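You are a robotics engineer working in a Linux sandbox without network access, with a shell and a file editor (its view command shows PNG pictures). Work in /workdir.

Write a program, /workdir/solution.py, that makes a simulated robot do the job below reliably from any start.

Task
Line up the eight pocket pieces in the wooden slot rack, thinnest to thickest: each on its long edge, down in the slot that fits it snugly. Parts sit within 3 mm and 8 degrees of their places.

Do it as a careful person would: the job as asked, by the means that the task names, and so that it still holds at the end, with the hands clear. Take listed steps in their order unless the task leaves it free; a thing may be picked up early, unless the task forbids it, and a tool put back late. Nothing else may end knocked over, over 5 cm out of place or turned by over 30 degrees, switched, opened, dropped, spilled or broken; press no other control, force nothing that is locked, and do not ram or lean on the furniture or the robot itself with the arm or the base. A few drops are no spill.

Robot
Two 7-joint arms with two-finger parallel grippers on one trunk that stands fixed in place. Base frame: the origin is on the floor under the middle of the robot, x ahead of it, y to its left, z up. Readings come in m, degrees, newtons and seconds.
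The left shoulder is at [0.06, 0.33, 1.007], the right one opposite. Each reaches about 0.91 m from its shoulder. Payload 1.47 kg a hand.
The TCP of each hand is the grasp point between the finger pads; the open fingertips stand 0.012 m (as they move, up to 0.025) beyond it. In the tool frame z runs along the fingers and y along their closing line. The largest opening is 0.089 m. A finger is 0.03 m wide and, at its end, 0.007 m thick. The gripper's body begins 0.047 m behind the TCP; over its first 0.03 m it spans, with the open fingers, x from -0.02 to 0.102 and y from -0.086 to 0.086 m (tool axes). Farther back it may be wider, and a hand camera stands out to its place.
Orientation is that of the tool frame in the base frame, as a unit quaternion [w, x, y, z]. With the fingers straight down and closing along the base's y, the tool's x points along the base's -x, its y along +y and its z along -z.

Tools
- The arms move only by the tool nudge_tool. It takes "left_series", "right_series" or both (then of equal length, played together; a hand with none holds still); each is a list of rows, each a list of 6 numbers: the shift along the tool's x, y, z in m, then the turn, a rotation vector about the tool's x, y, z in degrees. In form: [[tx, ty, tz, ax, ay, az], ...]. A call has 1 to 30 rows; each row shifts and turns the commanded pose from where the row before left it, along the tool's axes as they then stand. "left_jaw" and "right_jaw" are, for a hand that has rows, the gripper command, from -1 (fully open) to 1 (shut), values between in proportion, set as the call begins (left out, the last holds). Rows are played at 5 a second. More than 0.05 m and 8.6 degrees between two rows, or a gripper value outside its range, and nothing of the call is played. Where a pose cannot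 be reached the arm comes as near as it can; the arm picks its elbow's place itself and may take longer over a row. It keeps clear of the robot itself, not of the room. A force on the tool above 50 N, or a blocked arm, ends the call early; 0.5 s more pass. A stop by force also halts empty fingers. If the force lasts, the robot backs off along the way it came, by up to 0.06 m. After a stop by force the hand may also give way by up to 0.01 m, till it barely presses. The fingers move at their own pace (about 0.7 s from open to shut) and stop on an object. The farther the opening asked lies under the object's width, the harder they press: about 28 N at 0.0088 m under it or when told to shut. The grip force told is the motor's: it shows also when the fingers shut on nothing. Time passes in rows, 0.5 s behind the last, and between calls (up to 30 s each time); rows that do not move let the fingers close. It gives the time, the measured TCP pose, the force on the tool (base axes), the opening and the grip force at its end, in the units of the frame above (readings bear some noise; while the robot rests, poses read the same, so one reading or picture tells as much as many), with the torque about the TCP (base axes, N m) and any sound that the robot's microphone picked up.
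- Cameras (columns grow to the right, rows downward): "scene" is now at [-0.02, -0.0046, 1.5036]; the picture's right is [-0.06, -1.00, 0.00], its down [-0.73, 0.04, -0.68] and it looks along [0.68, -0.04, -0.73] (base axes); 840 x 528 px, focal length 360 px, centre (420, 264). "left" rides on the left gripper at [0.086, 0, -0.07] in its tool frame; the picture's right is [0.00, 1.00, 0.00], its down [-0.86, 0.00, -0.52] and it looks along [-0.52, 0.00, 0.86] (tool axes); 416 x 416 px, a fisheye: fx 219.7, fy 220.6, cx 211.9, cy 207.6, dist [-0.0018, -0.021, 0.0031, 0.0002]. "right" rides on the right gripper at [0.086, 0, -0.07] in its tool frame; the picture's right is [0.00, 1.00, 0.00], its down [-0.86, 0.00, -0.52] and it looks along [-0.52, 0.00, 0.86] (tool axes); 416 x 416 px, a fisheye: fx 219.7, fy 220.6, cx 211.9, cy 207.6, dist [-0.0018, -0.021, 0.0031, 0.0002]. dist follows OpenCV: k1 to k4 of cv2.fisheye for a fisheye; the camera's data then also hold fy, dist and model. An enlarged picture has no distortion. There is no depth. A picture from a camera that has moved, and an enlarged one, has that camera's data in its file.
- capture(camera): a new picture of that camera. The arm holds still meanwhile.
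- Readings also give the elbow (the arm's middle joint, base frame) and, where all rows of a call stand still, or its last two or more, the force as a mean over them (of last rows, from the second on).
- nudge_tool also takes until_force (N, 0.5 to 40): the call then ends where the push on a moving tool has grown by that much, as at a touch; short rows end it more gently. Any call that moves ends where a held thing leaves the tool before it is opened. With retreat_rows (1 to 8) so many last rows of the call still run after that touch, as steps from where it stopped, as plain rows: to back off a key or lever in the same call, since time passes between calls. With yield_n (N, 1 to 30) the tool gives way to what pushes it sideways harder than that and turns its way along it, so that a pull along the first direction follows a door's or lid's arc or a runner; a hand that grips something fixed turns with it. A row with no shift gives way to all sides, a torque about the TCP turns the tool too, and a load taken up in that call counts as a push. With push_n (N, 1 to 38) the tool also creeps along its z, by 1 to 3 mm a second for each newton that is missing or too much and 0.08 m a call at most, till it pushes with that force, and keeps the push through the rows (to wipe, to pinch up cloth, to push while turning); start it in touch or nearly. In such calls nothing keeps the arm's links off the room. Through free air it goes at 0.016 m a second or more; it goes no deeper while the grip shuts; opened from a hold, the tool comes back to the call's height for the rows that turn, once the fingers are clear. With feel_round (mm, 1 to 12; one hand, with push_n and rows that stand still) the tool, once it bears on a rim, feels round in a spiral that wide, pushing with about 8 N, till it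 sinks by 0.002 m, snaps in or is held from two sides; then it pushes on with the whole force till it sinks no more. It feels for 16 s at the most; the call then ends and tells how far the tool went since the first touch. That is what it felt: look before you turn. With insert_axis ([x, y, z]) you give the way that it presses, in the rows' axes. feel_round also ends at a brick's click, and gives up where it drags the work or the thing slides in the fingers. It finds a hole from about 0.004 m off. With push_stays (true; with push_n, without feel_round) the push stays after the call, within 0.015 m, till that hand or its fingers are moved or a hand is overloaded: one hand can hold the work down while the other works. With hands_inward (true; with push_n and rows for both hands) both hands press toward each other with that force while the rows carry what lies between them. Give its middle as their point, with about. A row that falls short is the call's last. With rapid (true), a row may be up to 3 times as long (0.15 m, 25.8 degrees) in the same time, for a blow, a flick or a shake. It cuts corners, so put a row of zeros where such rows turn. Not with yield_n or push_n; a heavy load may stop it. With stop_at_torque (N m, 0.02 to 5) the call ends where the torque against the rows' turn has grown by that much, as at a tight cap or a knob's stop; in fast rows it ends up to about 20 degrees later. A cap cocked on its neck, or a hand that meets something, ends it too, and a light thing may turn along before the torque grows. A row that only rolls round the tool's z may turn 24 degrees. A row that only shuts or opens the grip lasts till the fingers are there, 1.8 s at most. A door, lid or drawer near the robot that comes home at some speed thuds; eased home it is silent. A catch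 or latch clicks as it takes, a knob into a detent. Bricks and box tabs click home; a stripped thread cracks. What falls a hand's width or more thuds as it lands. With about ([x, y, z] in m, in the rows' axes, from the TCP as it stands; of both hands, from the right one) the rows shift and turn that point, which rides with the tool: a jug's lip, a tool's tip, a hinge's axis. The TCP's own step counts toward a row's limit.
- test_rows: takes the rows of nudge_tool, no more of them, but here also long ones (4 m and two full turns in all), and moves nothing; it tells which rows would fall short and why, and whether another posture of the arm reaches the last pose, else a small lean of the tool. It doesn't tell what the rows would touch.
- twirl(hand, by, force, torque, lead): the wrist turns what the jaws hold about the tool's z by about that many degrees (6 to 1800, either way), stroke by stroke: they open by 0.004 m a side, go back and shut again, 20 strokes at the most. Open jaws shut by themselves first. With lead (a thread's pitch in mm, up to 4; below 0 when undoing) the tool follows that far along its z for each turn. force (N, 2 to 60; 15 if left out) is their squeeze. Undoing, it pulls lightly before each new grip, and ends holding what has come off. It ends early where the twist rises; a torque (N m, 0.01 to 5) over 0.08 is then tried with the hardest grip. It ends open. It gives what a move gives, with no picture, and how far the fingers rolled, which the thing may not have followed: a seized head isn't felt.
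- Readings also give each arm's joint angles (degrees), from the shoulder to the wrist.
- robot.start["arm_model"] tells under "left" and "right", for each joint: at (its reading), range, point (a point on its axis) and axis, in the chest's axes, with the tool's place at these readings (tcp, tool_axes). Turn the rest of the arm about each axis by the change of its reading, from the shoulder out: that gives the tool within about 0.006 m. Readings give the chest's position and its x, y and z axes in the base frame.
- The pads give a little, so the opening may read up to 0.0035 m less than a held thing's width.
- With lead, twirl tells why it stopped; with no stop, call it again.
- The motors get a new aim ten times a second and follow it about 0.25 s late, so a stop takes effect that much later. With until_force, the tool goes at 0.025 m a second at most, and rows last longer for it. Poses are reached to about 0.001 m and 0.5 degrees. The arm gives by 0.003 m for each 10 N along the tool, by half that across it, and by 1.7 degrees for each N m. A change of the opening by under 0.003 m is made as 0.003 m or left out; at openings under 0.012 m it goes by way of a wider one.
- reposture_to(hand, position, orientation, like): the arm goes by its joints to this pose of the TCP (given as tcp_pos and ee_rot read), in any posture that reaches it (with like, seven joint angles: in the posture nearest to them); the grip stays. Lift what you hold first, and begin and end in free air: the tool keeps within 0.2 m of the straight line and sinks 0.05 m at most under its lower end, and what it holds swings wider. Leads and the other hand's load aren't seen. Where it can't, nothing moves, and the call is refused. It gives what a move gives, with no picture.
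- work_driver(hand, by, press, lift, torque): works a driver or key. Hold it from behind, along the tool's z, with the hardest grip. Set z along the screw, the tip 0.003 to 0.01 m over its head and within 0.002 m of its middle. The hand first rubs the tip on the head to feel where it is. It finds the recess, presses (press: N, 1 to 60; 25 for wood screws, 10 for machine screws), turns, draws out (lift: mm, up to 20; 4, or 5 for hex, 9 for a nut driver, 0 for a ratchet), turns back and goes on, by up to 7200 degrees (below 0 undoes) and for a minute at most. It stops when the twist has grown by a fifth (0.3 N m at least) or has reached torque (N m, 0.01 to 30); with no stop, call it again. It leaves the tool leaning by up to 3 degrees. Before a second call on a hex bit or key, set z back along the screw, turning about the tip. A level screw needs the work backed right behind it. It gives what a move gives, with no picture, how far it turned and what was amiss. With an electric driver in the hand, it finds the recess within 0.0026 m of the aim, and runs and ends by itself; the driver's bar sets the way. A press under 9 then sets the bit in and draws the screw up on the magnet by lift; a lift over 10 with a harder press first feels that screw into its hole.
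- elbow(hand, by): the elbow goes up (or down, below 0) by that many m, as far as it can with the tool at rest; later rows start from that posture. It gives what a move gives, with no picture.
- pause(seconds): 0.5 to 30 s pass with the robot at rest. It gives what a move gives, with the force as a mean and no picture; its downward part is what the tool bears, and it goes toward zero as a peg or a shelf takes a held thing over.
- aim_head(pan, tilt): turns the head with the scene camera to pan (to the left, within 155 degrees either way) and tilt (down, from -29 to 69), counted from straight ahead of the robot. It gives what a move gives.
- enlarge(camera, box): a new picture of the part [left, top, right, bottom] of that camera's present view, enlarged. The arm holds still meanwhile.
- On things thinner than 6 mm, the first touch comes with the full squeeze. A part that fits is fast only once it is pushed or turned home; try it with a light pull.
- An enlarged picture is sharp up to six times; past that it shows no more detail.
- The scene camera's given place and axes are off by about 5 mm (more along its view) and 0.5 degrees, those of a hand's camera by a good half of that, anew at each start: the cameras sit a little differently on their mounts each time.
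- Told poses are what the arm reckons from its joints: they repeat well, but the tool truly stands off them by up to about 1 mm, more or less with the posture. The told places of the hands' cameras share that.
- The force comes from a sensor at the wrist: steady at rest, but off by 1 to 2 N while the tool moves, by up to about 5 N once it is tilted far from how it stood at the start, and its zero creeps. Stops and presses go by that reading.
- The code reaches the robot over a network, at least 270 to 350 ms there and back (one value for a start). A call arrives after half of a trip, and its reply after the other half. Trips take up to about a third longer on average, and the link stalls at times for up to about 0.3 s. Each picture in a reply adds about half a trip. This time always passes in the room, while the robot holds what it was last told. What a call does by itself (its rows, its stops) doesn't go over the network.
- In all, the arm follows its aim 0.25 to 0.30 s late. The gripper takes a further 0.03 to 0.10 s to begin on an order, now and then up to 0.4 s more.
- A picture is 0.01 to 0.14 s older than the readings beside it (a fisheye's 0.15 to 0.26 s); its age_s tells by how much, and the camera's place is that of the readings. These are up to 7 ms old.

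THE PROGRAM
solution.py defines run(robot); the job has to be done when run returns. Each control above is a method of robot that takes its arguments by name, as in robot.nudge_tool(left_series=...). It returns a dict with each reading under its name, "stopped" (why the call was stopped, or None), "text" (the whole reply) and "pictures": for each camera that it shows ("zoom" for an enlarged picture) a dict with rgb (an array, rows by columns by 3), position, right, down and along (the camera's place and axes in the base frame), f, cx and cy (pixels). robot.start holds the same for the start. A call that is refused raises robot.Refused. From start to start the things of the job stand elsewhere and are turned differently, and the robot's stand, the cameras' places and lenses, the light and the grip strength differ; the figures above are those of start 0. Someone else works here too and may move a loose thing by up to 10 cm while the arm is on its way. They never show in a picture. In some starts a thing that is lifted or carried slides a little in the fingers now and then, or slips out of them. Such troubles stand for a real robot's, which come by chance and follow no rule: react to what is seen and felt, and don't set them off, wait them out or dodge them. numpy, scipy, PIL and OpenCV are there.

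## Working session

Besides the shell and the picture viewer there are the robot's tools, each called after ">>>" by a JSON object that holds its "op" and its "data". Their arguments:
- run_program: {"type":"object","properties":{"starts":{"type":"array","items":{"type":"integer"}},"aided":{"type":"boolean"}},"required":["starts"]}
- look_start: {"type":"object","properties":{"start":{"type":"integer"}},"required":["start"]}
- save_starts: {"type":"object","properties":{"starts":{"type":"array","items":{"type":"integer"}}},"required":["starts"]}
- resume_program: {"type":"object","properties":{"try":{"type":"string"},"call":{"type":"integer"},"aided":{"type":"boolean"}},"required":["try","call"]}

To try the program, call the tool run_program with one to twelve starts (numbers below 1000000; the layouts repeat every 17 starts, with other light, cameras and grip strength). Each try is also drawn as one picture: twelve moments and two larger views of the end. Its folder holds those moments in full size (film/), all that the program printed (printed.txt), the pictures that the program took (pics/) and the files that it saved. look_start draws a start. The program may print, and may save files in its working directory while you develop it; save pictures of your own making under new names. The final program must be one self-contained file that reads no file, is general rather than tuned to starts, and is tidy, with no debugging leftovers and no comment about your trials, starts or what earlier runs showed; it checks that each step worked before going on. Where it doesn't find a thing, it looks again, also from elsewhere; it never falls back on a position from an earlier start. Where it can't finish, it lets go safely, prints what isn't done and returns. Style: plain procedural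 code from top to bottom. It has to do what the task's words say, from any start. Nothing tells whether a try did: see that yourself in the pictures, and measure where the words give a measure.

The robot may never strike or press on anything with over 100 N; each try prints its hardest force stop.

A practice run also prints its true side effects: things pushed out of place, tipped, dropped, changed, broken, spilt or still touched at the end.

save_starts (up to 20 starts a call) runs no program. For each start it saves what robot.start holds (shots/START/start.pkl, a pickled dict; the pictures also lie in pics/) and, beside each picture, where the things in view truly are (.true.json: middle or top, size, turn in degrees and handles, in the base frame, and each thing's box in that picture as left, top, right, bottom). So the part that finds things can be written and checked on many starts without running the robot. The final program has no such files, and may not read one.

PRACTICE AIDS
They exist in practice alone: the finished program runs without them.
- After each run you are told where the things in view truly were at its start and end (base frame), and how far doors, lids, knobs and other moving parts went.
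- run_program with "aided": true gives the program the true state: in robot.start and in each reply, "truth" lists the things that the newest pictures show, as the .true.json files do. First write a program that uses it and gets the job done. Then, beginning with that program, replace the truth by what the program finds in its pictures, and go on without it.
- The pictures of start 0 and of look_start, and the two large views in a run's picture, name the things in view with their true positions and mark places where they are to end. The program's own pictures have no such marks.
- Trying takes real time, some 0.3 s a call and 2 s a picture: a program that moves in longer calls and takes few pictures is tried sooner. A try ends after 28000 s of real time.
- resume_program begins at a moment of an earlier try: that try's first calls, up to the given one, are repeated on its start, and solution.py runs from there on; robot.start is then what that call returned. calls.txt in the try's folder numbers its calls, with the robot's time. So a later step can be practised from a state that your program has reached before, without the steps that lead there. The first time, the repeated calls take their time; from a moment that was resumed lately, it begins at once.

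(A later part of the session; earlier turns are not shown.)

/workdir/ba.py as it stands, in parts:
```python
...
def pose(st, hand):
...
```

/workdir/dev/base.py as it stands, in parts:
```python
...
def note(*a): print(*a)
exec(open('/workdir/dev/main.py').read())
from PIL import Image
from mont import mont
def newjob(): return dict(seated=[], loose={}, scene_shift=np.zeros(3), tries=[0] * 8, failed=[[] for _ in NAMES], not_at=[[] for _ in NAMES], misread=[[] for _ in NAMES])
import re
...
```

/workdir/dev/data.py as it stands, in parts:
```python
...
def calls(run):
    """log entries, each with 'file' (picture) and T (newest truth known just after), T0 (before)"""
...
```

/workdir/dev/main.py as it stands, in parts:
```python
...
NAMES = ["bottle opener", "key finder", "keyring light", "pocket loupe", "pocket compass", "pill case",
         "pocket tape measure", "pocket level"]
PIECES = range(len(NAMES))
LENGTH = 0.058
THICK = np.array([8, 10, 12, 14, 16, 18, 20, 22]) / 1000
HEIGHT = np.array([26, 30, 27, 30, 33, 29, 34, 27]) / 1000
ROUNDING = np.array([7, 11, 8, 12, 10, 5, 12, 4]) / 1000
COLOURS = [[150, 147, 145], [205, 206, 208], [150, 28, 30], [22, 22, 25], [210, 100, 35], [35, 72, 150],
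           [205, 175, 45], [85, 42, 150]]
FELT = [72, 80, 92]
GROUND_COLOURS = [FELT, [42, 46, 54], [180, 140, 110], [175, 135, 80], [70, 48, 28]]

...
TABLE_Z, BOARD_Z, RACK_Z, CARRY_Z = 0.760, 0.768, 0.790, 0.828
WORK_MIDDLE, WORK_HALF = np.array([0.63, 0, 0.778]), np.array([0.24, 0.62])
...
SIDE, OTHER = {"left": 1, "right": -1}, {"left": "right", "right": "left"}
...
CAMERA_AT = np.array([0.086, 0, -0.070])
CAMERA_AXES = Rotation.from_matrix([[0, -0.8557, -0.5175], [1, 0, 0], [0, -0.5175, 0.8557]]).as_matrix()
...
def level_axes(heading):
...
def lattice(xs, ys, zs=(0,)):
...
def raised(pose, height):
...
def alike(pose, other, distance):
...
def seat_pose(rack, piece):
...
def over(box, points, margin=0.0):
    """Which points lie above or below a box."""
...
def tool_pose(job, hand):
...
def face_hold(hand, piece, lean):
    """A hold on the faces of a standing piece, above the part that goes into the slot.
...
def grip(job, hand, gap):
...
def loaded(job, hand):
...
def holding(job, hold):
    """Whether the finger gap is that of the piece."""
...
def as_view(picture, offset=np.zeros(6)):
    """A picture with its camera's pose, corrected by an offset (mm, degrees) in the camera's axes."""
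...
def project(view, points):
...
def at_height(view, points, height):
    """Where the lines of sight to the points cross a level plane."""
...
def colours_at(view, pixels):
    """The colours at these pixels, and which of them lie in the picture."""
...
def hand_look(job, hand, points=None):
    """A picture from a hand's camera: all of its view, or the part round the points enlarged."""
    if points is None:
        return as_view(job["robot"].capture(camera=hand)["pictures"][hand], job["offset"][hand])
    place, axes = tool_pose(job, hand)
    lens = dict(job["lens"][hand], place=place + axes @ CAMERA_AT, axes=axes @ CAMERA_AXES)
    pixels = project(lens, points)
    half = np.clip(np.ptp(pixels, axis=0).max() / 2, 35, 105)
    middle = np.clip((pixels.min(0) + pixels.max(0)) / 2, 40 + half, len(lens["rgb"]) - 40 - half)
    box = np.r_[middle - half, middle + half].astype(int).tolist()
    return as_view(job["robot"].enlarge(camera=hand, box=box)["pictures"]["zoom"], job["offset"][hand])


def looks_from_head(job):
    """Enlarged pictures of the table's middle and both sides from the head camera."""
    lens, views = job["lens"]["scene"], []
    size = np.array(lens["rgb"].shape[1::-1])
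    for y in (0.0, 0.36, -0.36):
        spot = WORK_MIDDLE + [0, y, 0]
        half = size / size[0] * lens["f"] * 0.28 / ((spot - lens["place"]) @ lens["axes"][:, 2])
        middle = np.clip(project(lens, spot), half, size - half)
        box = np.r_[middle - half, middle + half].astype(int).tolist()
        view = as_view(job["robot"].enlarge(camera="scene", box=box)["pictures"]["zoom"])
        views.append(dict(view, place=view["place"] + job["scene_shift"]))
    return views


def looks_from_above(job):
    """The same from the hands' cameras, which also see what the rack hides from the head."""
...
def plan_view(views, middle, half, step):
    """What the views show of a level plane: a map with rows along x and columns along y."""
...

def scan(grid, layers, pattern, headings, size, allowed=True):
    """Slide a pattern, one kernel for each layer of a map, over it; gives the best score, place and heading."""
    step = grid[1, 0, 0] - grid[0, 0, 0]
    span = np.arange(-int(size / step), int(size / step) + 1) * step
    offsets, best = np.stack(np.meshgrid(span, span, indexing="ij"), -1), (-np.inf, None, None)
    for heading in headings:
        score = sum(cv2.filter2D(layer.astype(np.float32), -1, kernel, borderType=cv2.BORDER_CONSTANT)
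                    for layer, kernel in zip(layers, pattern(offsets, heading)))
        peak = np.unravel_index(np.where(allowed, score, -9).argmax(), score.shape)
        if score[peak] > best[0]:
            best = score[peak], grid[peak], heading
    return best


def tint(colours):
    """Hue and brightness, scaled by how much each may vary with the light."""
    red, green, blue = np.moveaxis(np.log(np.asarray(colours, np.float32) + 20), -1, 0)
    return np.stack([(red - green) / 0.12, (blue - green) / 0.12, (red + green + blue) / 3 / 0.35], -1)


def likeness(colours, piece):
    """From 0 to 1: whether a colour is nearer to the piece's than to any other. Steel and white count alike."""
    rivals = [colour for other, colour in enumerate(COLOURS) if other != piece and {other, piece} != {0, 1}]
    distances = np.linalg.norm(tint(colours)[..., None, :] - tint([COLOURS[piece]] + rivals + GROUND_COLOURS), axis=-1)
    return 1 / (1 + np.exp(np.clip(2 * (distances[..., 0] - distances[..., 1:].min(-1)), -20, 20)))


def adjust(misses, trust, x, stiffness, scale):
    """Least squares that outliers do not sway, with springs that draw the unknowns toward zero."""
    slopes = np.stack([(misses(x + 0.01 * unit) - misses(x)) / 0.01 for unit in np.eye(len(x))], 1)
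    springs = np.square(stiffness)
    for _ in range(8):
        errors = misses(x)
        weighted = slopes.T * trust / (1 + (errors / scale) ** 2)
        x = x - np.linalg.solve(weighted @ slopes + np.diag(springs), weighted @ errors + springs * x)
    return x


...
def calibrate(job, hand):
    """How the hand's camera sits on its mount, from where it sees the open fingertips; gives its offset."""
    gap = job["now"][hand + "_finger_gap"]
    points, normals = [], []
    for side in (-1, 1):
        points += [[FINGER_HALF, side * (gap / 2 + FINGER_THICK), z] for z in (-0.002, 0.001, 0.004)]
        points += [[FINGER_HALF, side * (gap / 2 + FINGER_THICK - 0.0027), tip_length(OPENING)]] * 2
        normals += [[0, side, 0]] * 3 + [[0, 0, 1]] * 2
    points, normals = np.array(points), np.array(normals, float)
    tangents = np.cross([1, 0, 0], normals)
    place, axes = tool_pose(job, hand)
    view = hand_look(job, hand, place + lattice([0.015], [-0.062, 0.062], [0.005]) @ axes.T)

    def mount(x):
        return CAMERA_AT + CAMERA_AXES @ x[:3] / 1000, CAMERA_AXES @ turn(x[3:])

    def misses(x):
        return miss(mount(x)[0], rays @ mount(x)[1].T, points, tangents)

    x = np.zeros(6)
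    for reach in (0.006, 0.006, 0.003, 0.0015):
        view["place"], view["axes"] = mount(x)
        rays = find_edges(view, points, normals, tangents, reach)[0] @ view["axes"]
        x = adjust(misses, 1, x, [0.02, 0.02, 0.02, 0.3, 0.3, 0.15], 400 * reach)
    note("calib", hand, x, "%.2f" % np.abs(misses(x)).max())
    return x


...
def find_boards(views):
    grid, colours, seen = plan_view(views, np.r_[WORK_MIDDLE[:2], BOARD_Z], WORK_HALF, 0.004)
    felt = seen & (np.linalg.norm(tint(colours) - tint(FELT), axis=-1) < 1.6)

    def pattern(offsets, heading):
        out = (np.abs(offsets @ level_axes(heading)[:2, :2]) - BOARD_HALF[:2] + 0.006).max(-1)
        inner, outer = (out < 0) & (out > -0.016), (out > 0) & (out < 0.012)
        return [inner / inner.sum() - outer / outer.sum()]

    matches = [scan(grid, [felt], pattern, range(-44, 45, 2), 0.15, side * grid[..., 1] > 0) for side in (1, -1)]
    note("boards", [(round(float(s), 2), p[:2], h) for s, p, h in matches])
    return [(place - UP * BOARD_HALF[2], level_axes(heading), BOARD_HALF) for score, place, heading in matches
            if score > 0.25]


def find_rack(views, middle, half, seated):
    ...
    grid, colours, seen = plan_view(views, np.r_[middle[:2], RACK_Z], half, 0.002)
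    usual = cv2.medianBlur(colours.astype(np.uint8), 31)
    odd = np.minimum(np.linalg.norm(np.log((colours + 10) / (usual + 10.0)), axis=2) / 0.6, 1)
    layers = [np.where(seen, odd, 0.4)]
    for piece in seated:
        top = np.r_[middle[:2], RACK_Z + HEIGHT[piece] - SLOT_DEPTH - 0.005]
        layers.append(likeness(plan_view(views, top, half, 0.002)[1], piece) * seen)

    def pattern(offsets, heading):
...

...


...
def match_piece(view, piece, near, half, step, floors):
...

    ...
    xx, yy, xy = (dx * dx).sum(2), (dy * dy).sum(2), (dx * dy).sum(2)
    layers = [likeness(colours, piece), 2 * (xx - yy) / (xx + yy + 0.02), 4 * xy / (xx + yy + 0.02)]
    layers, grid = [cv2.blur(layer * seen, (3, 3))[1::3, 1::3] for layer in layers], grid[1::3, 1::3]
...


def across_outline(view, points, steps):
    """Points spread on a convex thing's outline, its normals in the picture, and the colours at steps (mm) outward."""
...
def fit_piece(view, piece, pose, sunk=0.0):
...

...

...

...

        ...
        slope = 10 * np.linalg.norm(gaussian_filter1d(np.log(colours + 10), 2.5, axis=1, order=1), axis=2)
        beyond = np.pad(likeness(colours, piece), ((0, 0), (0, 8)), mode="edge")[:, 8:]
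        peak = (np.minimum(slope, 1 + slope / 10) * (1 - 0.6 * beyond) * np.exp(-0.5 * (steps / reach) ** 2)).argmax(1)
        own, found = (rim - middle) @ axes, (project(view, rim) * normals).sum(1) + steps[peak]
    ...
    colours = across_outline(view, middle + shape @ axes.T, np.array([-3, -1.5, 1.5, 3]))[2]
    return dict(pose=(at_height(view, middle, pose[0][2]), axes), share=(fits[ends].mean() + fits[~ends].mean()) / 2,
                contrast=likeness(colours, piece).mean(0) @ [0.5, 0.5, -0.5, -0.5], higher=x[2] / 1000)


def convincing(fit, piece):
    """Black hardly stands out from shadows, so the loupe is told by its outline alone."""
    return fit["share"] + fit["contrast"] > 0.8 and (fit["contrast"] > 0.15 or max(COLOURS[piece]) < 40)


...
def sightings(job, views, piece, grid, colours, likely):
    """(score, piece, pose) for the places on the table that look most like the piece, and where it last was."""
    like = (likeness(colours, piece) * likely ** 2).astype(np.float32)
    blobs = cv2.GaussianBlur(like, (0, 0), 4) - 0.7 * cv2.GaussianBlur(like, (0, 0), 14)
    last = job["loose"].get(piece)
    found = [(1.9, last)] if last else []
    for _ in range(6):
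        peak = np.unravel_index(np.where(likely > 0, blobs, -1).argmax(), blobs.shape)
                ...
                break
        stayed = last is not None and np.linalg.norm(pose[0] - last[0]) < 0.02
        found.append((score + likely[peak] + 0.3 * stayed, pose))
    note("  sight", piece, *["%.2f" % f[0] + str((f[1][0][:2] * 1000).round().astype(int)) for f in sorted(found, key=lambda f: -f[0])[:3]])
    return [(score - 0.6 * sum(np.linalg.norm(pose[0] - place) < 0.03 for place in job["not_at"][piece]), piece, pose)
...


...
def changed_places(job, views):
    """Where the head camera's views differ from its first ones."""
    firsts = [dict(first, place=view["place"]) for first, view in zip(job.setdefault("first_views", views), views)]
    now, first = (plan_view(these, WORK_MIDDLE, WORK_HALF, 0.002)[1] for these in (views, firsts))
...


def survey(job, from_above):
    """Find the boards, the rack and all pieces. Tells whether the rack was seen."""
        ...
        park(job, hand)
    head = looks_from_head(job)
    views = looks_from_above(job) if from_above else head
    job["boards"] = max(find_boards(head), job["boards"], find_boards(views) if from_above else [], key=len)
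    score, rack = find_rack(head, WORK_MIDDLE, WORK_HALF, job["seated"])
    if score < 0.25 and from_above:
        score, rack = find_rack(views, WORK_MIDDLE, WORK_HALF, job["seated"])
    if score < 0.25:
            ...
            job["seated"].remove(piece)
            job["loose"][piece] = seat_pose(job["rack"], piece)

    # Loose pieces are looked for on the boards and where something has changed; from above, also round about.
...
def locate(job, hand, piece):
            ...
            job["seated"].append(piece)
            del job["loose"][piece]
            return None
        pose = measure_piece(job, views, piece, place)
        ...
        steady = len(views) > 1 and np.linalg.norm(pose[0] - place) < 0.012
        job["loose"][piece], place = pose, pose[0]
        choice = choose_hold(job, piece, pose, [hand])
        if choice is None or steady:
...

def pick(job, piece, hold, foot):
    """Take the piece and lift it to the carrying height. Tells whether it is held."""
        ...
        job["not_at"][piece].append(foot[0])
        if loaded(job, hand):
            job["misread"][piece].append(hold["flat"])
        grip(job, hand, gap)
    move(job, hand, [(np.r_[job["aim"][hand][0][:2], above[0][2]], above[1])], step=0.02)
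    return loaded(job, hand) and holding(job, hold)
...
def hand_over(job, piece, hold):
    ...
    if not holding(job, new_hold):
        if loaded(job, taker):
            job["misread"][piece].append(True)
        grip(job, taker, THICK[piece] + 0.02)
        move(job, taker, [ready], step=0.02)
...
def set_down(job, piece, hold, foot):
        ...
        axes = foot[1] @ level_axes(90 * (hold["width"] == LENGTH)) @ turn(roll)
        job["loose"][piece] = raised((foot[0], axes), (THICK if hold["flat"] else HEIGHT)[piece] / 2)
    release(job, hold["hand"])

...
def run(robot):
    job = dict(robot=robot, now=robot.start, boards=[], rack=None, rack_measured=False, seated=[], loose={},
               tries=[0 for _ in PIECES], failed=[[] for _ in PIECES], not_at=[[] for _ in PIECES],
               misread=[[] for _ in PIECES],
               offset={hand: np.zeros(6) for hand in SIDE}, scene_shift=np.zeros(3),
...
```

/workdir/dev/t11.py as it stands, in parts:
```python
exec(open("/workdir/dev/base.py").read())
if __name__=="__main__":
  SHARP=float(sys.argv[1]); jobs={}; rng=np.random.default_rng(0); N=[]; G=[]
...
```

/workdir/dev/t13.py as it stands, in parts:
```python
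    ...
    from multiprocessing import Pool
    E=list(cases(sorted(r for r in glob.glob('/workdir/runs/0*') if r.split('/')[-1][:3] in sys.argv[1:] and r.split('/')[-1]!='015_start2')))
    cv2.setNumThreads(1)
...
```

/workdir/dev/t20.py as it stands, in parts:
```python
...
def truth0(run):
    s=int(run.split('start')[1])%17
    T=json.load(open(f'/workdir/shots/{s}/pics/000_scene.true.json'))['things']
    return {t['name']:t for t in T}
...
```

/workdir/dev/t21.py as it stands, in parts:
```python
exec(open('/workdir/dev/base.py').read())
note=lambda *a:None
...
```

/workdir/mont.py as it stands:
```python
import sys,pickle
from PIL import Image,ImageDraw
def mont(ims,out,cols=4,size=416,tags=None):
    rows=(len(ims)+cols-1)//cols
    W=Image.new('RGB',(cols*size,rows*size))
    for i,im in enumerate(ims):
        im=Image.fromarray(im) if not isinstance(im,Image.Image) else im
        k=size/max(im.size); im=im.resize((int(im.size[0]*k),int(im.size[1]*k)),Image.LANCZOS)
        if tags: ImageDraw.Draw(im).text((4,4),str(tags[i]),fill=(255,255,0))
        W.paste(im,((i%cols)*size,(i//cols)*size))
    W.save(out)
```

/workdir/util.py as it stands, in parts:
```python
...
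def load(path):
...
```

```bash
cd /workdir/dev; cp main.py main_v5.py; python - <<'E'
p='main.py'; s=open(p).read()
def rep(a,b,n=1):
    global s
    assert s.count(a)==n,(a,s.count(a)); s=s.replace(a,b)
rep('''COLOURS = [[150, 147, 145], [205, 206, 208], [150, 28, 30], [22, 22, 25], [210, 100, 35], [35, 72, 150],
           [205, 175, 45], [85, 42, 150]]
FELT = [72, 80, 92]
''','''COLOURS = [[[160, 158, 160], [100, 99, 99]], [[207, 206, 207], [138, 142, 146]], [[150, 28, 30]], [[22, 22, 25]],
           [[210, 100, 35]], [[35, 72, 150]], [[205, 175, 45]], [[85, 42, 150]]]
FELT = [74, 82, 95]
''')
rep('''def likeness(colours, piece):
    """From 0 to 1: whether a colour is nearer to the piece's than to any other. Steel and white count alike."""
    rivals = [colour for other, colour in enumerate(COLOURS) if other != piece and {other, piece} != {0, 1}]
    distances = np.linalg.norm(tint(colours)[..., None, :] - tint([COLOURS[piece]] + rivals + GROUND_COLOURS), axis=-1)
    return 1 / (1 + np.exp(np.clip(2 * (distances[..., 0] - distances[..., 1:].min(-1)), -20, 20)))
''','''def distance_to(colours, shades):
    return np.linalg.norm(tint(colours)[..., None, :] - tint(shades), axis=-1).min(-1)


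def background(colours, step):
    """The colours that prevail round each point of a map."""
    return cv2.medianBlur(np.clip(colours, 0, 255).astype(np.uint8), 2 * int(0.04 / step) + 1).astype(np.float32)


def likeness(colours, piece, around):
    """From 0 to 1: whether a colour is nearer to the piece's than to another piece's, a ground's or the one around.

    Steel and white are no rivals to each other."""
    rivals = [shade for other in PIECES if other != piece and {other, piece} != {0, 1} for shade in COLOURS[other]]
    nearest = np.minimum(distance_to(colours, rivals + GROUND_COLOURS), distance_to(colours, around[..., None, :]))
    return 1 / (1 + np.exp(np.clip(2 * (distance_to(colours, COLOURS[piece]) - nearest), -20, 20)))


def balanced(job, camera, view):
    """The view without the camera's colour cast, going by the boards' felt when that was last in sight."""
    span = np.linspace(-0.08, 0.08, 33)
    for middle, axes, half in job["boards"]:
        colours, inside = colours_at(view, project(view, middle + lattice(span, span, half[2:]) @ axes.T))
        felt = colours[inside & (distance_to(colours, [FELT]) < 1.6)]
        if len(felt) > 150:
            gains = FELT / np.median(felt, axis=0)
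            job["gains"][camera] = gains / gains.mean()
    return dict(view, rgb=np.float32(view["rgb"] * job["gains"][camera]))
''')
rep('''        return as_view(job["robot"].capture(camera=hand)["pictures"][hand], job["offset"][hand])
''','''        return balanced(job, hand, as_view(job["robot"].capture(camera=hand)["pictures"][hand], job["offset"][hand]))
''')
rep('''    return as_view(job["robot"].enlarge(camera=hand, box=box)["pictures"]["zoom"], job["offset"][hand])
''','''    picture = job["robot"].enlarge(camera=hand, box=box)["pictures"]["zoom"]
    return balanced(job, hand, as_view(picture, job["offset"][hand]))
''')
rep('''    felt = seen & (np.linalg.norm(tint(colours) - tint(FELT), axis=-1) < 1.6)
''','''    felt = seen & (distance_to(colours, [FELT]) < 1.6)
''')
rep('''    usual = cv2.medianBlur(colours.astype(np.uint8), 31)
    odd = np.minimum(np.linalg.norm(np.log((colours + 10) / (usual + 10.0)), axis=2) / 0.6, 1)
''','''    around = background(colours, 0.002)
    odd = np.minimum(np.linalg.norm(np.log((colours + 10) / (around + 10)), axis=2) / 0.6, 1)
''')
rep('''likeness(plan_view(views, top, half, 0.002)[1], piece) * seen''','''likeness(plan_view(views, top, half, 0.002)[1], piece, around) * seen''')
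rep('''    layers = [likeness(colours, piece), 2 * (xx - yy)''','''    layers = [likeness(colours, piece, background(colours, step / 3)),
              2 * (xx - yy)''')
rep('''        beyond = np.pad(likeness(colours, piece), ((0, 0), (0, 8)), mode="edge")[:, 8:]
''','''        beyond = np.pad(likeness(colours, piece, around), ((0, 0), (0, 8)), mode="edge")[:, 8:]
''')
rep('''    x = np.zeros(6)
    for reach in (5, 3, 2, 1.5):
''','''    x = np.zeros(6)
    around = np.median(across_outline(view, pose[0] + shape @ pose[1].T, np.array([4, 6, 8]))[2], axis=(0, 1))
    for reach in (5, 3, 2, 1.5):
''')
rep('''    return dict(pose=(at_height(view, middle, pose[0][2]), axes), share=(fits[ends].mean() + fits[~ends].mean()) / 2,
                contrast=likeness(colours, piece).mean(0) @ [0.5, 0.5, -0.5, -0.5], higher=x[2] / 1000)''',
'''    return dict(pose=(at_height(view, middle, pose[0][2]), axes), share=(fits[ends].mean() + fits[~ends].mean()) / 2,
                contrast=likeness(colours, piece, around).mean(0) @ [0.5, 0.5, -0.5, -0.5], higher=x[2] / 1000)''')
rep('''or max(COLOURS[piece]) < 40)''','''or np.max(COLOURS[piece]) < 40)''')
rep('''    like = (likeness(colours, piece) * likely ** 2).astype(np.float32)
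''','''    like = np.float32(likeness(colours, piece, background(colours, 0.002)) * likely ** 2)
''')
rep('''    last = job["loose"].get(piece)
    found = [(1.9, last)] if last else []
''','''    found = [(2.5, job["last"][piece])] if piece in job["last"] else []
''')
rep('''        stayed = last is not None and np.linalg.norm(pose[0] - last[0]) < 0.02
        found.append((score + likely[peak] + 0.3 * stayed, pose))
''','''        found.append((score + likely[peak], pose))
''')
rep('''look most like the piece, and where it last was."""''','''look most like the piece, and where a hand last met it."""''')
rep('''    head = looks_from_head(job)
    views = looks_from_above(job) if from_above else head
    job["boards"] = max(find_boards(head), job["boards"], find_boards(views) if from_above else [], key=len)
''','''    head = looks_from_head(job)
    job["boards"] = max(find_boards(head), job["boards"], key=len)
    head = [balanced(job, "scene", view) for view in head[::-1]][::-1]
    views = looks_from_above(job) if from_above else head
    job["boards"] = max(job["boards"], find_boards(views) if from_above else [], key=len)
''')
rep('''            job["loose"][piece] = seat_pose(job["rack"], piece)
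''','''            job["last"][piece] = seat_pose(job["rack"], piece)
''')
rep('''        job["loose"][piece], place = pose, pose[0]
''','''        job["loose"][piece], job["last"][piece], place = pose, pose, pose[0]
''')
rep('''        job["loose"][piece] = raised((foot[0], axes), (THICK if hold["flat"] else HEIGHT)[piece] / 2)
''','''        job["last"][piece] = raised((foot[0], axes), (THICK if hold["flat"] else HEIGHT)[piece] / 2)
''')
rep('''    del job["loose"][piece]
    if can_hand''','''    del job["loose"][piece], job["last"][piece]
    if can_hand''')
rep('''        if loaded(job, hand):
            job["misread"][piece].append(hold["flat"])
        grip(job, hand, gap)
''','''        note_wrong_gap(job, hand, piece, hold["flat"])
        grip(job, hand, gap)
''')
rep('''        if loaded(job, taker):
            job["misread"][piece].append(True)
        grip(job, taker, THICK''','''        note_wrong_gap(job, taker, piece, True)
        grip(job, taker, THICK''')
rep('''def pick(job, piece, hold, foot):''','''def note_wrong_gap(job, hand, piece, flat):
    """The finger gap may tell that this is another piece; else the piece does not stand or lie as it seemed to."""
    other = int(np.abs(THICK - job["now"][hand + "_finger_gap"]).argmin())
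    if other != piece and other in job["loose"] and holding(job, face_hold(hand, other, 0)) and piece in job["last"]:
        job["last"][other] = job["last"].pop(piece)
    elif loaded(job, hand):
        job["misread"][piece].append(flat)


def pick(job, piece, hold, foot):''')
rep('''seated=[], loose={},
''','''seated=[], loose={},
               last={}, gains={camera: np.ones(3) for camera in ("scene", *SIDE)},
''')
open(p,'w').write(s)
E
sed -i 's/def newjob(): return dict(seated=\[\], loose={},/def newjob(): return dict(seated=[], loose={}, last={}, boards=[], gains={c:np.ones(3) for c in ("scene","left","right")},/' base.py
sed -n 1,12p ../runs/018_start100/notes.txt | cut -c1-200; grep -n "seated?" ../runs/018_start100/notes.txt | head -20 | cut -c1-150
```

```text
[7] boards [(0.83, array([0.71, 0.34]), 10), (0.9, array([ 0.69, -0.29]), 0)]
[7] find_rack 0.70 [752.  30.] 274
[7]   sight 0 2.03[753 393] 1.90[ 642 -338] 1.83[761 393]
[7]   sight 1 2.17[751 390] 1.81[759 392] 1.80[ 640 -335]
[7]   sight 2 2.46[ 731 -248] 2.45[ 731 -248] 1.89[667 379]
[7]   sight 3 1.99[680 287] 1.89[ 644 -246] 1.89[674 285]
[7]   sight 4 2.39[662 373] 2.23[659 373] 1.87[ 643 -249]
[7]   sight 5 2.46[ 732 -337] 2.11[ 738 -339] 1.74[ 706 -333]
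[7]   sight 6 2.65[ 640 -249] 2.62[ 642 -249] 1.71[763 300]
[7]   sight 7 2.28[767 301] 2.21[765 301] 1.77[779 305]
[7] SURVEY False seated [] {0: ([642, -338, 781], 'up'), 1: ([751, 390, 783], 'up'), 2: ([731, -248, 782], 'up'), 3: ([680, 287, 783], 'up'), 4: ([662, 373, 784], 'up'), 5: ([732, -337, 782], 'up'), 6
[9] calib right [ 2.43  0.84  2.5   0.    0.02 -0.05] 0.01
31:[37]   seated? 7 1.00 0.98 0.6 [ 1.12 -0.01 -0.  ] [ 1.28  0.03 -0.36]
41:[53]   seated? 4 1.00 0.61 0.5 [ 0.95 -0.41 -0.  ] [-1.66 -0.09  0.  ]
50:[68]   seated? 3 0.98 0.20 1.3 [1.57 0.6  0.  ] [-0.37 -0.19  0.15]
59:[83]   seated? 1 0.99 0.58 0.7 [ 0.49 -0.42 -0.  ] [-0.05  0.04  0.3 ]
69:[102]   seated? 7 0.99 0.82 0.5 [0.01 0.08 0.  ] [ 1.22 -1.34 -0.54]
70:[102]   seated? 4 0.86 0.42 0.3 [-0.14  0.02 -0.  ] [ 0.89 -0.77  0.08]
71:[102]   seated? 3 0.97 0.22 0.4 [ 0.58 -0.27  0.  ] [-0.34 -1.5  -1.29]
72:[102]   seated? 1 0.88 0.54 0.3 [ 0.1  -0.68 -0.  ] [-0.77 -1.17 -0.22]
83:[111]   seated? 7 0.99 0.82 0.5 [0.12 0.09 0.  ] [ 1.34 -1.36 -0.51]
84:[111]   seated? 4 0.85 0.42 0.3 [0.07 0.11 0.  ] [ 1.53 -0.84 -0.19]
85:[111]   seated? 3 0.97 0.22 0.4 [ 0.67 -0.29  0.  ] [-0.27 -1.48 -1.25]
86:[111]   seated? 1 0.86 0.55 0.3 [ 0.25 -0.59  0.  ] [-0.4  -1.19 -0.16]
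96:[118]   seated? 7 0.99 0.82 0.5 [0.11 0.09 0.  ] [ 1.34 -1.37 -0.52]
97:[118]   seated? 4 0.85 0.42 0.3 [0.08 0.02 0.  ] [ 1.24 -0.89 -0.3 ]
98:[118]   seated? 3 0.97 0.22 0.4 [ 0.66 -0.29  0.  ] [-0.39 -1.46 -1.24]
99:[118]   seated? 1 0.87 0.54 0.3 [ 0.19 -0.66  0.  ] [-0.66 -1.12 -0.25]
115:[136]   seated? 2 0.98 0.92 0.4 [1.21 0.05 0.  ] [ 0.46 -0.01  0.15]
124:[151]   seated? 5 1.00 0.90 -0.4 [0.45 0.16 0.  ] [ 0.63 -0.27 -0.05]
133:[166]   seated? 6 0.98 0.64 -0.0 [ 1.45 -0.05 -0.  ] [-0.54 -0.17 -0.05]
138:[175]   seated? 7 0.96 0.80 0.5 [0.13 0.01 0.  ] [ 1.2  -1.36 -0.39]
```

```bash
cd /workdir/dev; python - <<'E'
p='main.py'; s=open(p).read()
def rep(a,b,n=1):
    global s
    assert s.count(a)==n,(a,s.count(a)); s=s.replace(a,b)
a=s.index('def balanced('); b=s.index('def adjust(')
s=s[:a]+'''def balanced(job, camera, views):
    """A camera's views without its colour cast, going by the boards' felt when that was last in sight."""
    grid, colours, seen = plan_view(views, np.r_[WORK_MIDDLE[:2], BOARD_Z], WORK_HALF, 0.004)
    on_board = sum(over(board, grid, -0.015) for board in job["boards"]) > 0
    felt = colours[seen & on_board & (distance_to(colours, [FELT]) < 1.6)]
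    if len(felt) > 200:
        gains = FELT / np.median(felt, axis=0)
        job["gains"][camera] = gains / gains.mean()
    return [dict(view, rgb=np.float32(view["rgb"] * job["gains"][camera])) for view in views]


'''+s[b:]
a=s.index('    if points is None:\n        return balanced'); b=s.index('def looks_from_head')
s=s[:a]+'''    if points is None:
        picture = job["robot"].capture(camera=hand)["pictures"][hand]
    else:
        place, axes = tool_pose(job, hand)
        lens = dict(job["lens"][hand], place=place + axes @ CAMERA_AT, axes=axes @ CAMERA_AXES)
        pixels = project(lens, points)
        half = np.clip(np.ptp(pixels, axis=0).max() / 2, 35, 105)
        middle = np.clip((pixels.min(0) + pixels.max(0)) / 2, 40 + half, len(lens["rgb"]) - 40 - half)
        box = np.r_[middle - half, middle + half].astype(int).tolist()
        picture = job["robot"].enlarge(camera=hand, box=box)["pictures"]["zoom"]
    return balanced(job, hand, [as_view(picture, job["offset"][hand])])[0]


'''+s[b:]
rep('''    head = [balanced(job, "scene", view) for view in head[::-1]][::-1]
''','''    head = balanced(job, "scene", head)
''')
a=s.index('def note_wrong_gap'); b=s.index('def pick(')
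s=s[:a]+'''def learn_from_gap(job, piece, hold):
    """A wrong finger gap tells that this is another piece, or that the piece does not stand or lie as it seemed to."""
    others = [other for other in job["loose"] if other != piece and holding(job, face_hold(hold["hand"], other, 0))]
    if others:
        job["last"][others[0]] = job["last"].pop(piece)
    elif loaded(job, hold["hand"]):
        job["misread"][piece].append(hold["flat"])


'''+s[b:]
rep('''        note_wrong_gap(job, hand, piece, hold["flat"])
''','''        learn_from_gap(job, piece, hold)
''')
rep('''        note_wrong_gap(job, taker, piece, True)
''','''        if loaded(job, taker):
            job["misread"][piece].append(True)
''')
open(p,'w').write(s)
E
cat > t22.py <<'E'
import sys
SRC=sys.argv[1]
exec(open('/workdir/dev/base.py').read().replace("dev/main.py","dev/"+SRC))
note=lambda *a:None
park=lambda *a:None
def truth0(run):
    s=int(run.split('start')[1])%17
    return {t['name']:t for t in json.load(open(f'/workdir/shots/{s}/pics/000_scene.true.json'))['things']}
def cases(run):
    L=calls(run); shift=np.zeros(3); first=None; aided=any(l['T'] for l in L); prev=None
    lines=open(run+'/notes.txt').read().split('\n'); k=0
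    last=max(i for i,l in enumerate(lines) if 'SURVEY False' in l)
    for j,line in enumerate(lines):
        m=re.match(r'\[\d+\] shift \[(.*?)\]',line)
        if m: shift=shift+np.array([float(v) for v in m[1].split()])/1000
        m=re.match(r'\[(\d+)\] SURVEY False seated \[(.*?)\]',line)
        if not m: continue
        n=int(m[1]); Z=[l['file'] for l in L[:n] if l['call']=='enlarge' and l['args']['camera']=='scene'][-3:]
        first=first or Z; seated=[int(v) for v in m[2].split(',') if v]
        T={k:np.array(t['centre']) for k,t in (L[n-1]['T'] if aided else truth0(run)).items()}
        if not aided and Z!=first:
            if run.endswith('100') and n in(102,175): T[NAMES[0]]=np.array([.632,-.129,.773])
            elif run.endswith('109') and n in (33,167): pass
            else: continue
        key=str([(T[NAMES[i]]*100).round() for i in PIECES])
        if len(seated)<8 and key!=prev: yield dict(run=run[-12:],n=n,Z=Z,first=first,seated=seated,T=T,shift=shift.copy())
        prev=key
_sg=sightings; SG={}
def sightings(job,views,piece,*a):
    SG[piece]=_sg(job,views,piece,*a); return SG[piece]
def one(e):
    global looks_from_head
    mk=lambda Z:[dict(v,place=v['place']+e['shift']) for v in (as_view(load(f)) for f in Z)]
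    job=dict(newjob(),seated=list(e['seated']),rack=None,rack_measured=False)
    fv=mk(e['first']); job['boards']=find_boards(fv)
    job['first_views']=balanced(job,'scene',fv) if 'balanced' in globals() else fv
    looks_from_head=lambda job:mk(e['Z']); SG.clear(); t=time.time()
    ok=survey(job,False); out=[]
    for i in PIECES:
        if i in e['seated']:
            if i not in job['seated']: out.append((i,'unseated',0,0))
            continue
        c=e['T'][NAMES[i]]
        if c[2]<0.7 or i not in SG: continue
        d=lambda p:np.linalg.norm((p[0]-c)[:2])
        others=[e['T'][n] for k,n in enumerate(NAMES) if k!=i and k not in e['seated']]
        good=max([s for s,_,p in SG[i] if d(p)<0.03],default=0)
        bad=max([s for s,_,p in SG[i] if d(p)>=0.03 and all(np.linalg.norm((p[0]-o)[:2])>0.03 for o in others)],default=0)
        out.append((i,'ok' if i in job['loose'] and d(job['loose'][i])<0.03 else 'WRONG',round(float(good),2),round(float(bad),2)))
    return e['run'],e['n'],out,time.time()-t
if __name__=='__main__':
    from multiprocessing import Pool
    E=[e for r in sorted(glob.glob('/workdir/runs/0*')) if r.split('/')[-1][:3] in sys.argv[2:] for e in cases(r)]
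    cv2.setNumThreads(1); print(len(E),flush=True)
    R=Pool(2).map(one,E,1)
    for r in R:
        w=[o for o in r[2] if o[1]!='ok']
        if w: print(r[0],r[1],*w)
    for i in PIECES:
        O=[o for r in R for o in r[2] if o[0]==i and o[1]!='unseated']
        print(i,len(O),sum(o[1]!='ok' for o in O),'good',np.percentile([o[2] for o in O],[0,10,50]),'bad',np.percentile([o[3] for o in O],[50,90,100]))
    print(max(r[3] for r in R))
E
(time python t22.py main.py 018) 2>&1 | tail -22;  python t22.py main_v5.py 018 2>&1 | tail -22
```

```text
13
018_start107 7 (0, 'WRONG', 0.0, 1.58)
0 13 1 good [0.   1.84 2.15] bad [0.   1.58 1.78]
1 12 0 good [2.16 2.23 2.34] bad [1.46 1.53 1.54]
2 13 0 good [2.35 2.37 2.48] bad [0.   1.53 1.7 ]
3 12 0 good [1.79 1.85 2.07] bad [0.74 1.57 1.74]
4 12 0 good [2.14 2.39 2.49] bad [0.   1.52 1.71]
5 13 0 good [2.38 2.4  2.47] bad [0.   1.51 1.76]
6 13 0 good [2.6  2.64 2.76] bad [0.   1.31 1.8 ]
7 12 0 good [2.08 2.14 2.34] bad [0.67 1.39 1.43]
11.301822185516357

real	1m14.169s
user	2m17.879s
sys	0m1.394s
13
018_start100 102 (0, 'WRONG', 1.69, 2.12)
018_start107 7 (0, 'WRONG', 0.0, 1.68)
018_start109 7 (0, 'WRONG', 0.0, 1.55) (1, 'WRONG', 2.33, 1.5)
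0 13 3 good [0.   0.34 2.08] bad [1.47 1.66 2.12]
1 12 1 good [2.17 2.23 2.29] bad [1.39 1.51 1.64]
2 13 0 good [2.34 2.37 2.46] bad [1.32 1.53 1.67]
3 12 0 good [1.78 1.81 2.07] bad [0.73 1.55 1.75]
4 12 0 good [2.29 2.34 2.47] bad [0.   1.52 1.72]
5 13 0 good [2.39 2.42 2.5 ] bad [0.   1.54 1.76]
6 13 0 good [2.63 2.66 2.76] bad [0.   1.39 1.8 ]
7 12 0 good [2.12 2.17 2.36] bad [0.   1.37 1.42]
11.515693426132202
```

```bash
cd /workdir/dev; cat > t23.py <<'E'
exec(open('/workdir/dev/base.py').read())
note=lambda *a:None
ims=[]
for run in ['018_start107','018_start109','018_start100']:
    L=calls('/workdir/runs/'+run); Z=[l for l in L if l['call']=='enlarge'][:3]
    job=newjob(); views=[as_view(load(l['file'])) for l in Z]; job['boards']=find_boards(views); views=balanced(job,'scene',views)
    grid,col,seen=plan_view(views,np.array([.68,-.28,.778]),[.12,.12],0.002)
    ar=background(col,0.002); lk=likeness(col,0,ar); odd=np.minimum(distance_to(col,ar[...,None,:])/2,1)
    g=lambda a:np.dstack([a*255]*3)
    ims.append(np.hstack([col,g(lk),g(odd),g(likeness(col,0,ar*0))]))
Image.fromarray(np.clip(np.vstack(ims),0,255).astype(np.uint8)).resize((484*3,363*3),0).save('v.png')
E
python t23.py
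```

```text
(no output)
```

View /workdir/dev/v.png

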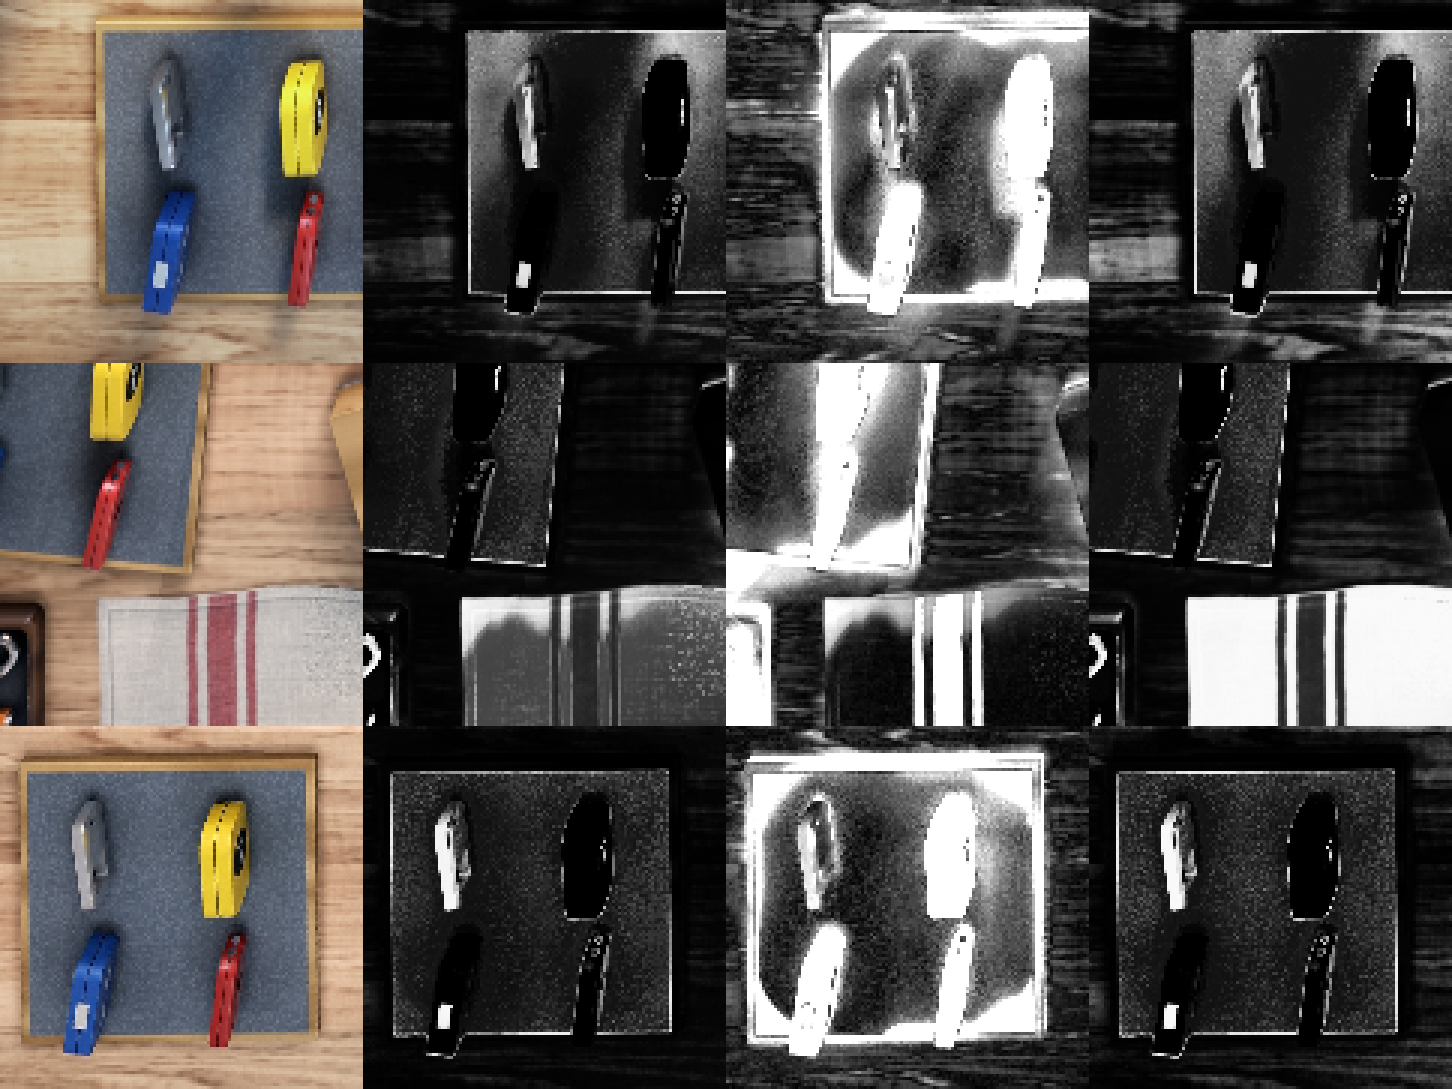

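```bash
cd /workdir/dev; cat > t24.py <<'E'
import sys; sys.argv=['x','main.py']+sys.argv[1:]
exec(open('/workdir/dev/t22.py').read().split("if __name__")[0])
G=lambda a,s:cv2.GaussianBlur(a,(0,0),s)
def bar(like,w):
    span=np.arange(-20,21)*0.002; off=np.stack(np.meshgrid(span,span,indexing='ij'),-1); out=[]
    for h in range(0,180,15):
        x,y=np.moveaxis(np.abs(off@level_axes(h)[:2,:2]),-1,0)
        inner=(x<0.025)&(y<w/2); outer=(x<0.038)&(y<w/2+0.016)&~((x<0.03)&(y<w/2+0.004))
        out.append(cv2.filter2D(like,-1,inner/inner.sum()-outer/outer.sum()))
    return np.max(out,0)
def edges(col):
    logs=G(np.log(col+10),0.7); dx,dy=(cv2.Sobel(logs,-1,*o,scale=1/8) for o in ((0,1),(1,0)))
    e=(dx*dx+dy*dy).sum(2); return e/(e+0.02)
V={'old':lambda l,p,e:G(l,4)-0.7*G(l,14),
   'med':lambda l,p,e:(lambda m:G(m,4)-0.7*G(m,14))(cv2.medianBlur(l,3)),
   'med3':lambda l,p,e:(lambda m:G(m,3)-0.9*G(m,10))(cv2.medianBlur(l,3)),
   'sq':lambda l,p,e:(lambda m:G(m,4)-0.7*G(m,14))(cv2.medianBlur(l,3)**2),
   'sq3':lambda l,p,e:(lambda m:G(m,3)-0.7*G(m,12))(cv2.medianBlur(l,3)**2),
   'bar':lambda l,p,e:bar(cv2.medianBlur(l,3),THICK[p]),
   'edge':lambda l,p,e:(lambda m:(G(m,4)-0.7*G(m,14))*G(e,4))(cv2.medianBlur(l,3))}
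def one(e):
    global looks_from_head,sightings
    mk=lambda Z:[dict(v,place=v['place']+e['shift']) for v in (as_view(load(f)) for f in Z)]
    job=dict(newjob(),seated=list(e['seated']),rack=None,rack_measured=False)
    fv=mk(e['first']); job['boards']=find_boards(fv); job['first_views']=balanced(job,'scene',fv)
    looks_from_head=lambda job:mk(e['Z']); out=[]
    def sightings(job,views,piece,grid,colours,likely):
        c=e['T'][NAMES[piece]]
        if c[2]<0.7 or piece in e['seated']: return []
        c=at_height(views[0],c,WORK_MIDDLE[2])
        like=np.float32(likeness(colours,piece,background(colours,0.002))*likely**2); ed=edges(colours); r={}
        for k,f in V.items():
            b=f(like,piece,ed); r[k]=20
            for n in range(20):
                peak=np.unravel_index(np.where(likely>0,b,-1).argmax(),b.shape); spot=grid[peak]
                b[np.linalg.norm(grid-spot,axis=-1)<0.035]=-1
                if np.abs(spot-c).max()<0.026: r[k]=n; break
        out.append((e['run'],e['n'],piece,r)); return []
    survey(job,False); return out
if __name__=='__main__':
    from multiprocessing import Pool
    E=[e for r in sorted(glob.glob('/workdir/runs/0*')) if r.split('/')[-1][:3] in sys.argv[2:] for e in cases(r)]
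    cv2.setNumThreads(1); print(len(E),flush=True)
    R=sum(Pool(2).map(one,E,1),[])
    for k in V:
        a=np.array([r[3][k] for r in R]); print(k,len(a),[(a>=n).sum() for n in (1,2,3,4,6,10,20)])
    for r in R:
        if max(r[3].values())>=6: print(*r[:3],list(r[3].values()))
E
time python t24.py 016 017 018 2>&1 | sed 's/np.int64//g' | tail -50
```

```text
98
old 539 [(130), (56), (19), (12), (8), (7), (5)]
med 539 [(124), (50), (16), (7), (5), (4), (3)]
med3 539 [(196), (83), (53), (40), (35), (29), (28)]
sq 539 [(124), (49), (19), (9), (5), (2), (2)]
sq3 539 [(175), (77), (46), (35), (29), (27), (26)]
bar 539 [(73), (6), (5), (5), (3), (2), (2)]
edge 539 [(158), (44), (18), (13), (9), (7), (6)]
s/016_start2 54 3 [12, 10, 13, 20, 20, 0, 11]
s/016_start7 65 7 [20, 0, 20, 0, 20, 0, 0]
s/016_start7 80 7 [20, 0, 20, 0, 20, 0, 0]
s/016_start7 110 7 [20, 0, 20, 0, 0, 0, 0]
s/016_start7 124 7 [1, 1, 20, 1, 20, 0, 1]
s/016_start7 169 7 [1, 1, 20, 0, 20, 0, 1]
s/016_start7 236 0 [2, 2, 2, 2, 2, 20, 2]
/017_start21 7 5 [0, 0, 20, 0, 20, 0, 0]
/017_start21 49 5 [0, 0, 20, 0, 20, 0, 0]
/017_start21 67 5 [0, 0, 20, 0, 20, 0, 0]
/017_start21 82 5 [0, 0, 20, 0, 20, 0, 0]
/017_start21 130 5 [0, 0, 20, 0, 20, 0, 0]
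/017_start21 156 5 [0, 0, 20, 0, 20, 0, 0]
s/017_start5 7 0 [2, 2, 7, 2, 2, 5, 2]
s/017_start5 34 5 [0, 0, 20, 0, 20, 0, 0]
s/017_start5 51 5 [0, 0, 20, 0, 20, 0, 0]
s/017_start5 100 5 [0, 0, 20, 0, 20, 0, 0]
s/017_start5 126 5 [0, 0, 20, 0, 20, 0, 0]
s/017_start5 126 6 [0, 0, 0, 0, 0, 0, 20]
s/017_start5 184 5 [0, 0, 20, 0, 20, 0, 0]
s/017_start5 184 6 [0, 0, 0, 0, 0, 0, 20]
s/017_start5 199 5 [0, 0, 20, 0, 20, 0, 0]
s/017_start5 199 6 [0, 0, 0, 0, 0, 0, 20]
s/017_start5 274 6 [0, 0, 0, 0, 0, 0, 20]
s/017_start5 292 0 [18, 20, 9, 4, 3, 6, 7]
s/017_start5 292 6 [0, 0, 0, 0, 0, 0, 20]
s/017_start5 325 0 [20, 20, 7, 3, 3, 4, 9]
s/017_start5 325 6 [0, 0, 20, 0, 0, 0, 1]
s/017_start5 325 7 [0, 0, 20, 0, 20, 0, 0]
s/017_start5 367 7 [0, 0, 20, 0, 20, 0, 0]
s/017_start5 385 7 [0, 0, 20, 0, 20, 0, 0]
s/017_start8 7 3 [4, 3, 8, 9, 10, 0, 3]
s/017_start8 7 5 [0, 0, 20, 0, 20, 0, 0]
s/017_start8 36 3 [5, 3, 7, 7, 8, 0, 5]
s/017_start8 68 3 [2, 1, 6, 6, 6, 0, 2]
s/017_start8 237 1 [20, 20, 20, 20, 20, 20, 20]
018_start100 102 5 [0, 0, 20, 0, 20, 0, 0]
018_start101 7 7 [2, 0, 20, 0, 20, 0, 0]
018_start106 7 5 [0, 0, 20, 0, 20, 0, 0]
018_start107 7 0 [8, 7, 5, 5, 5, 1, 4]
018_start109 7 5 [0, 0, 20, 0, 20, 0, 0]
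018_start109 7 7 [0, 0, 20, 0, 2, 0, 0]
real	3m56.755s
user	7m42.282s
sys	0m5.433s
```

```bash
cd /workdir/dev; python - <<'E'
p='main.py'; s=open(p).read()
def rep(a,b,n=1):
    global s
    assert s.count(a)==n,(a,s.count(a)); s=s.replace(a,b)
a=s.index('def scan('); b=s.index('def tint(')
s=s[:a]+'''def sweep(grid, layers, pattern, headings, size):
    """Slide a pattern, one kernel for each layer of a map, over it; gives a map of scores for each heading."""
    step = grid[1, 0, 0] - grid[0, 0, 0]
    span = np.arange(-int(size / step), int(size / step) + 1) * step
    offsets = np.stack(np.meshgrid(span, span, indexing="ij"), -1)
    return np.array([sum(cv2.filter2D(np.float32(layer), -1, kernel, borderType=cv2.BORDER_CONSTANT)
                         for layer, kernel in zip(layers, pattern(offsets, heading))) for heading in headings])


def scan(grid, layers, pattern, headings, size, allowed=True):
    """The best score, place and heading of a pattern on a map."""
    scores = np.where(allowed, sweep(grid, layers, pattern, headings, size), -9)
    heading, row, column = np.unravel_index(scores.argmax(), scores.shape)
    return scores.max(), grid[row, column], headings[heading]


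'''+s[b:]
rep('''    like = np.float32(likeness(colours, piece, background(colours, 0.002)) * likely ** 2)
    blobs = cv2.GaussianBlur(like, (0, 0), 4) - 0.7 * cv2.GaussianBlur(like, (0, 0), 14)
''','''    def bar(offsets, shape):
        heading, width = shape
        out = (np.abs(offsets @ level_axes(heading)[:2, :2]) - [LENGTH / 2 - 0.004, width / 2]).max(-1)
        inner, outer = out < 0, (out > 0.004) & (out < 0.015)
        return [inner / inner.sum() - outer / outer.sum()]

    like = cv2.medianBlur(np.float32(likeness(colours, piece, background(colours, 0.002)) * likely ** 2), 3)
    blobs = sweep(grid, [like], bar, product(range(0, 180, 15), (THICK[piece], HEIGHT[piece])), 0.05).max(0)
''')
open(p,'w').write(s)
E
time python t22.py main.py 016 017 018 2>&1 | tail -32
```

```text
Still running in the background as job /tmp/bash_jobs.1000/2f051dc10386 (pid 5160).
```

```bash
cat /tmp/bash_jobs.1000/2f051dc10386/stdout /tmp/bash_jobs.1000/2f051dc10386/stderr | tail -40
```

```text
98
s/016_start2 223 (0, 'WRONG', 2.04, 2.15)
s/016_start7 236 (0, 'WRONG', 1.49, 1.86)
/017_start21 130 (0, 'WRONG', 2.22, 1.8) (1, 'WRONG', 2.5, 1.57)
s/017_start5 292 (0, 'WRONG', 1.65, 1.59)
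s/017_start5 325 (0, 'WRONG', 1.68, 1.59)
s/017_start5 457 (0, 'WRONG', 1.66, 1.88)
s/017_start8 237 (1, 'WRONG', 0.0, 2.5)
018_start100 102 (0, 'WRONG', 1.8, 1.92)
0 70 7 good [1.49 1.97 2.11] bad [1.58 1.86 2.15]
1 66 2 good [0.   2.25 2.35] bad [1.54 1.75 2.5 ]
2 66 0 good [2.23 2.35 2.46] bad [1.39 1.72 1.87]
3 61 0 good [1.83 1.92 2.16] bad [0.   1.51 1.92]
4 64 0 good [1.98 2.06 2.51] bad [1.5  1.74 1.88]
5 75 0 good [2.38 2.4  2.48] bad [1.48 1.81 1.88]
6 76 0 good [2.51 2.56 2.74] bad [1.4  1.8  1.98]
7 61 0 good [1.96 1.98 2.34] bad [1.56 1.69 1.76]
16.680307626724243

real	9m41.694s
user	18m46.288s
sys	0m15.164s
```

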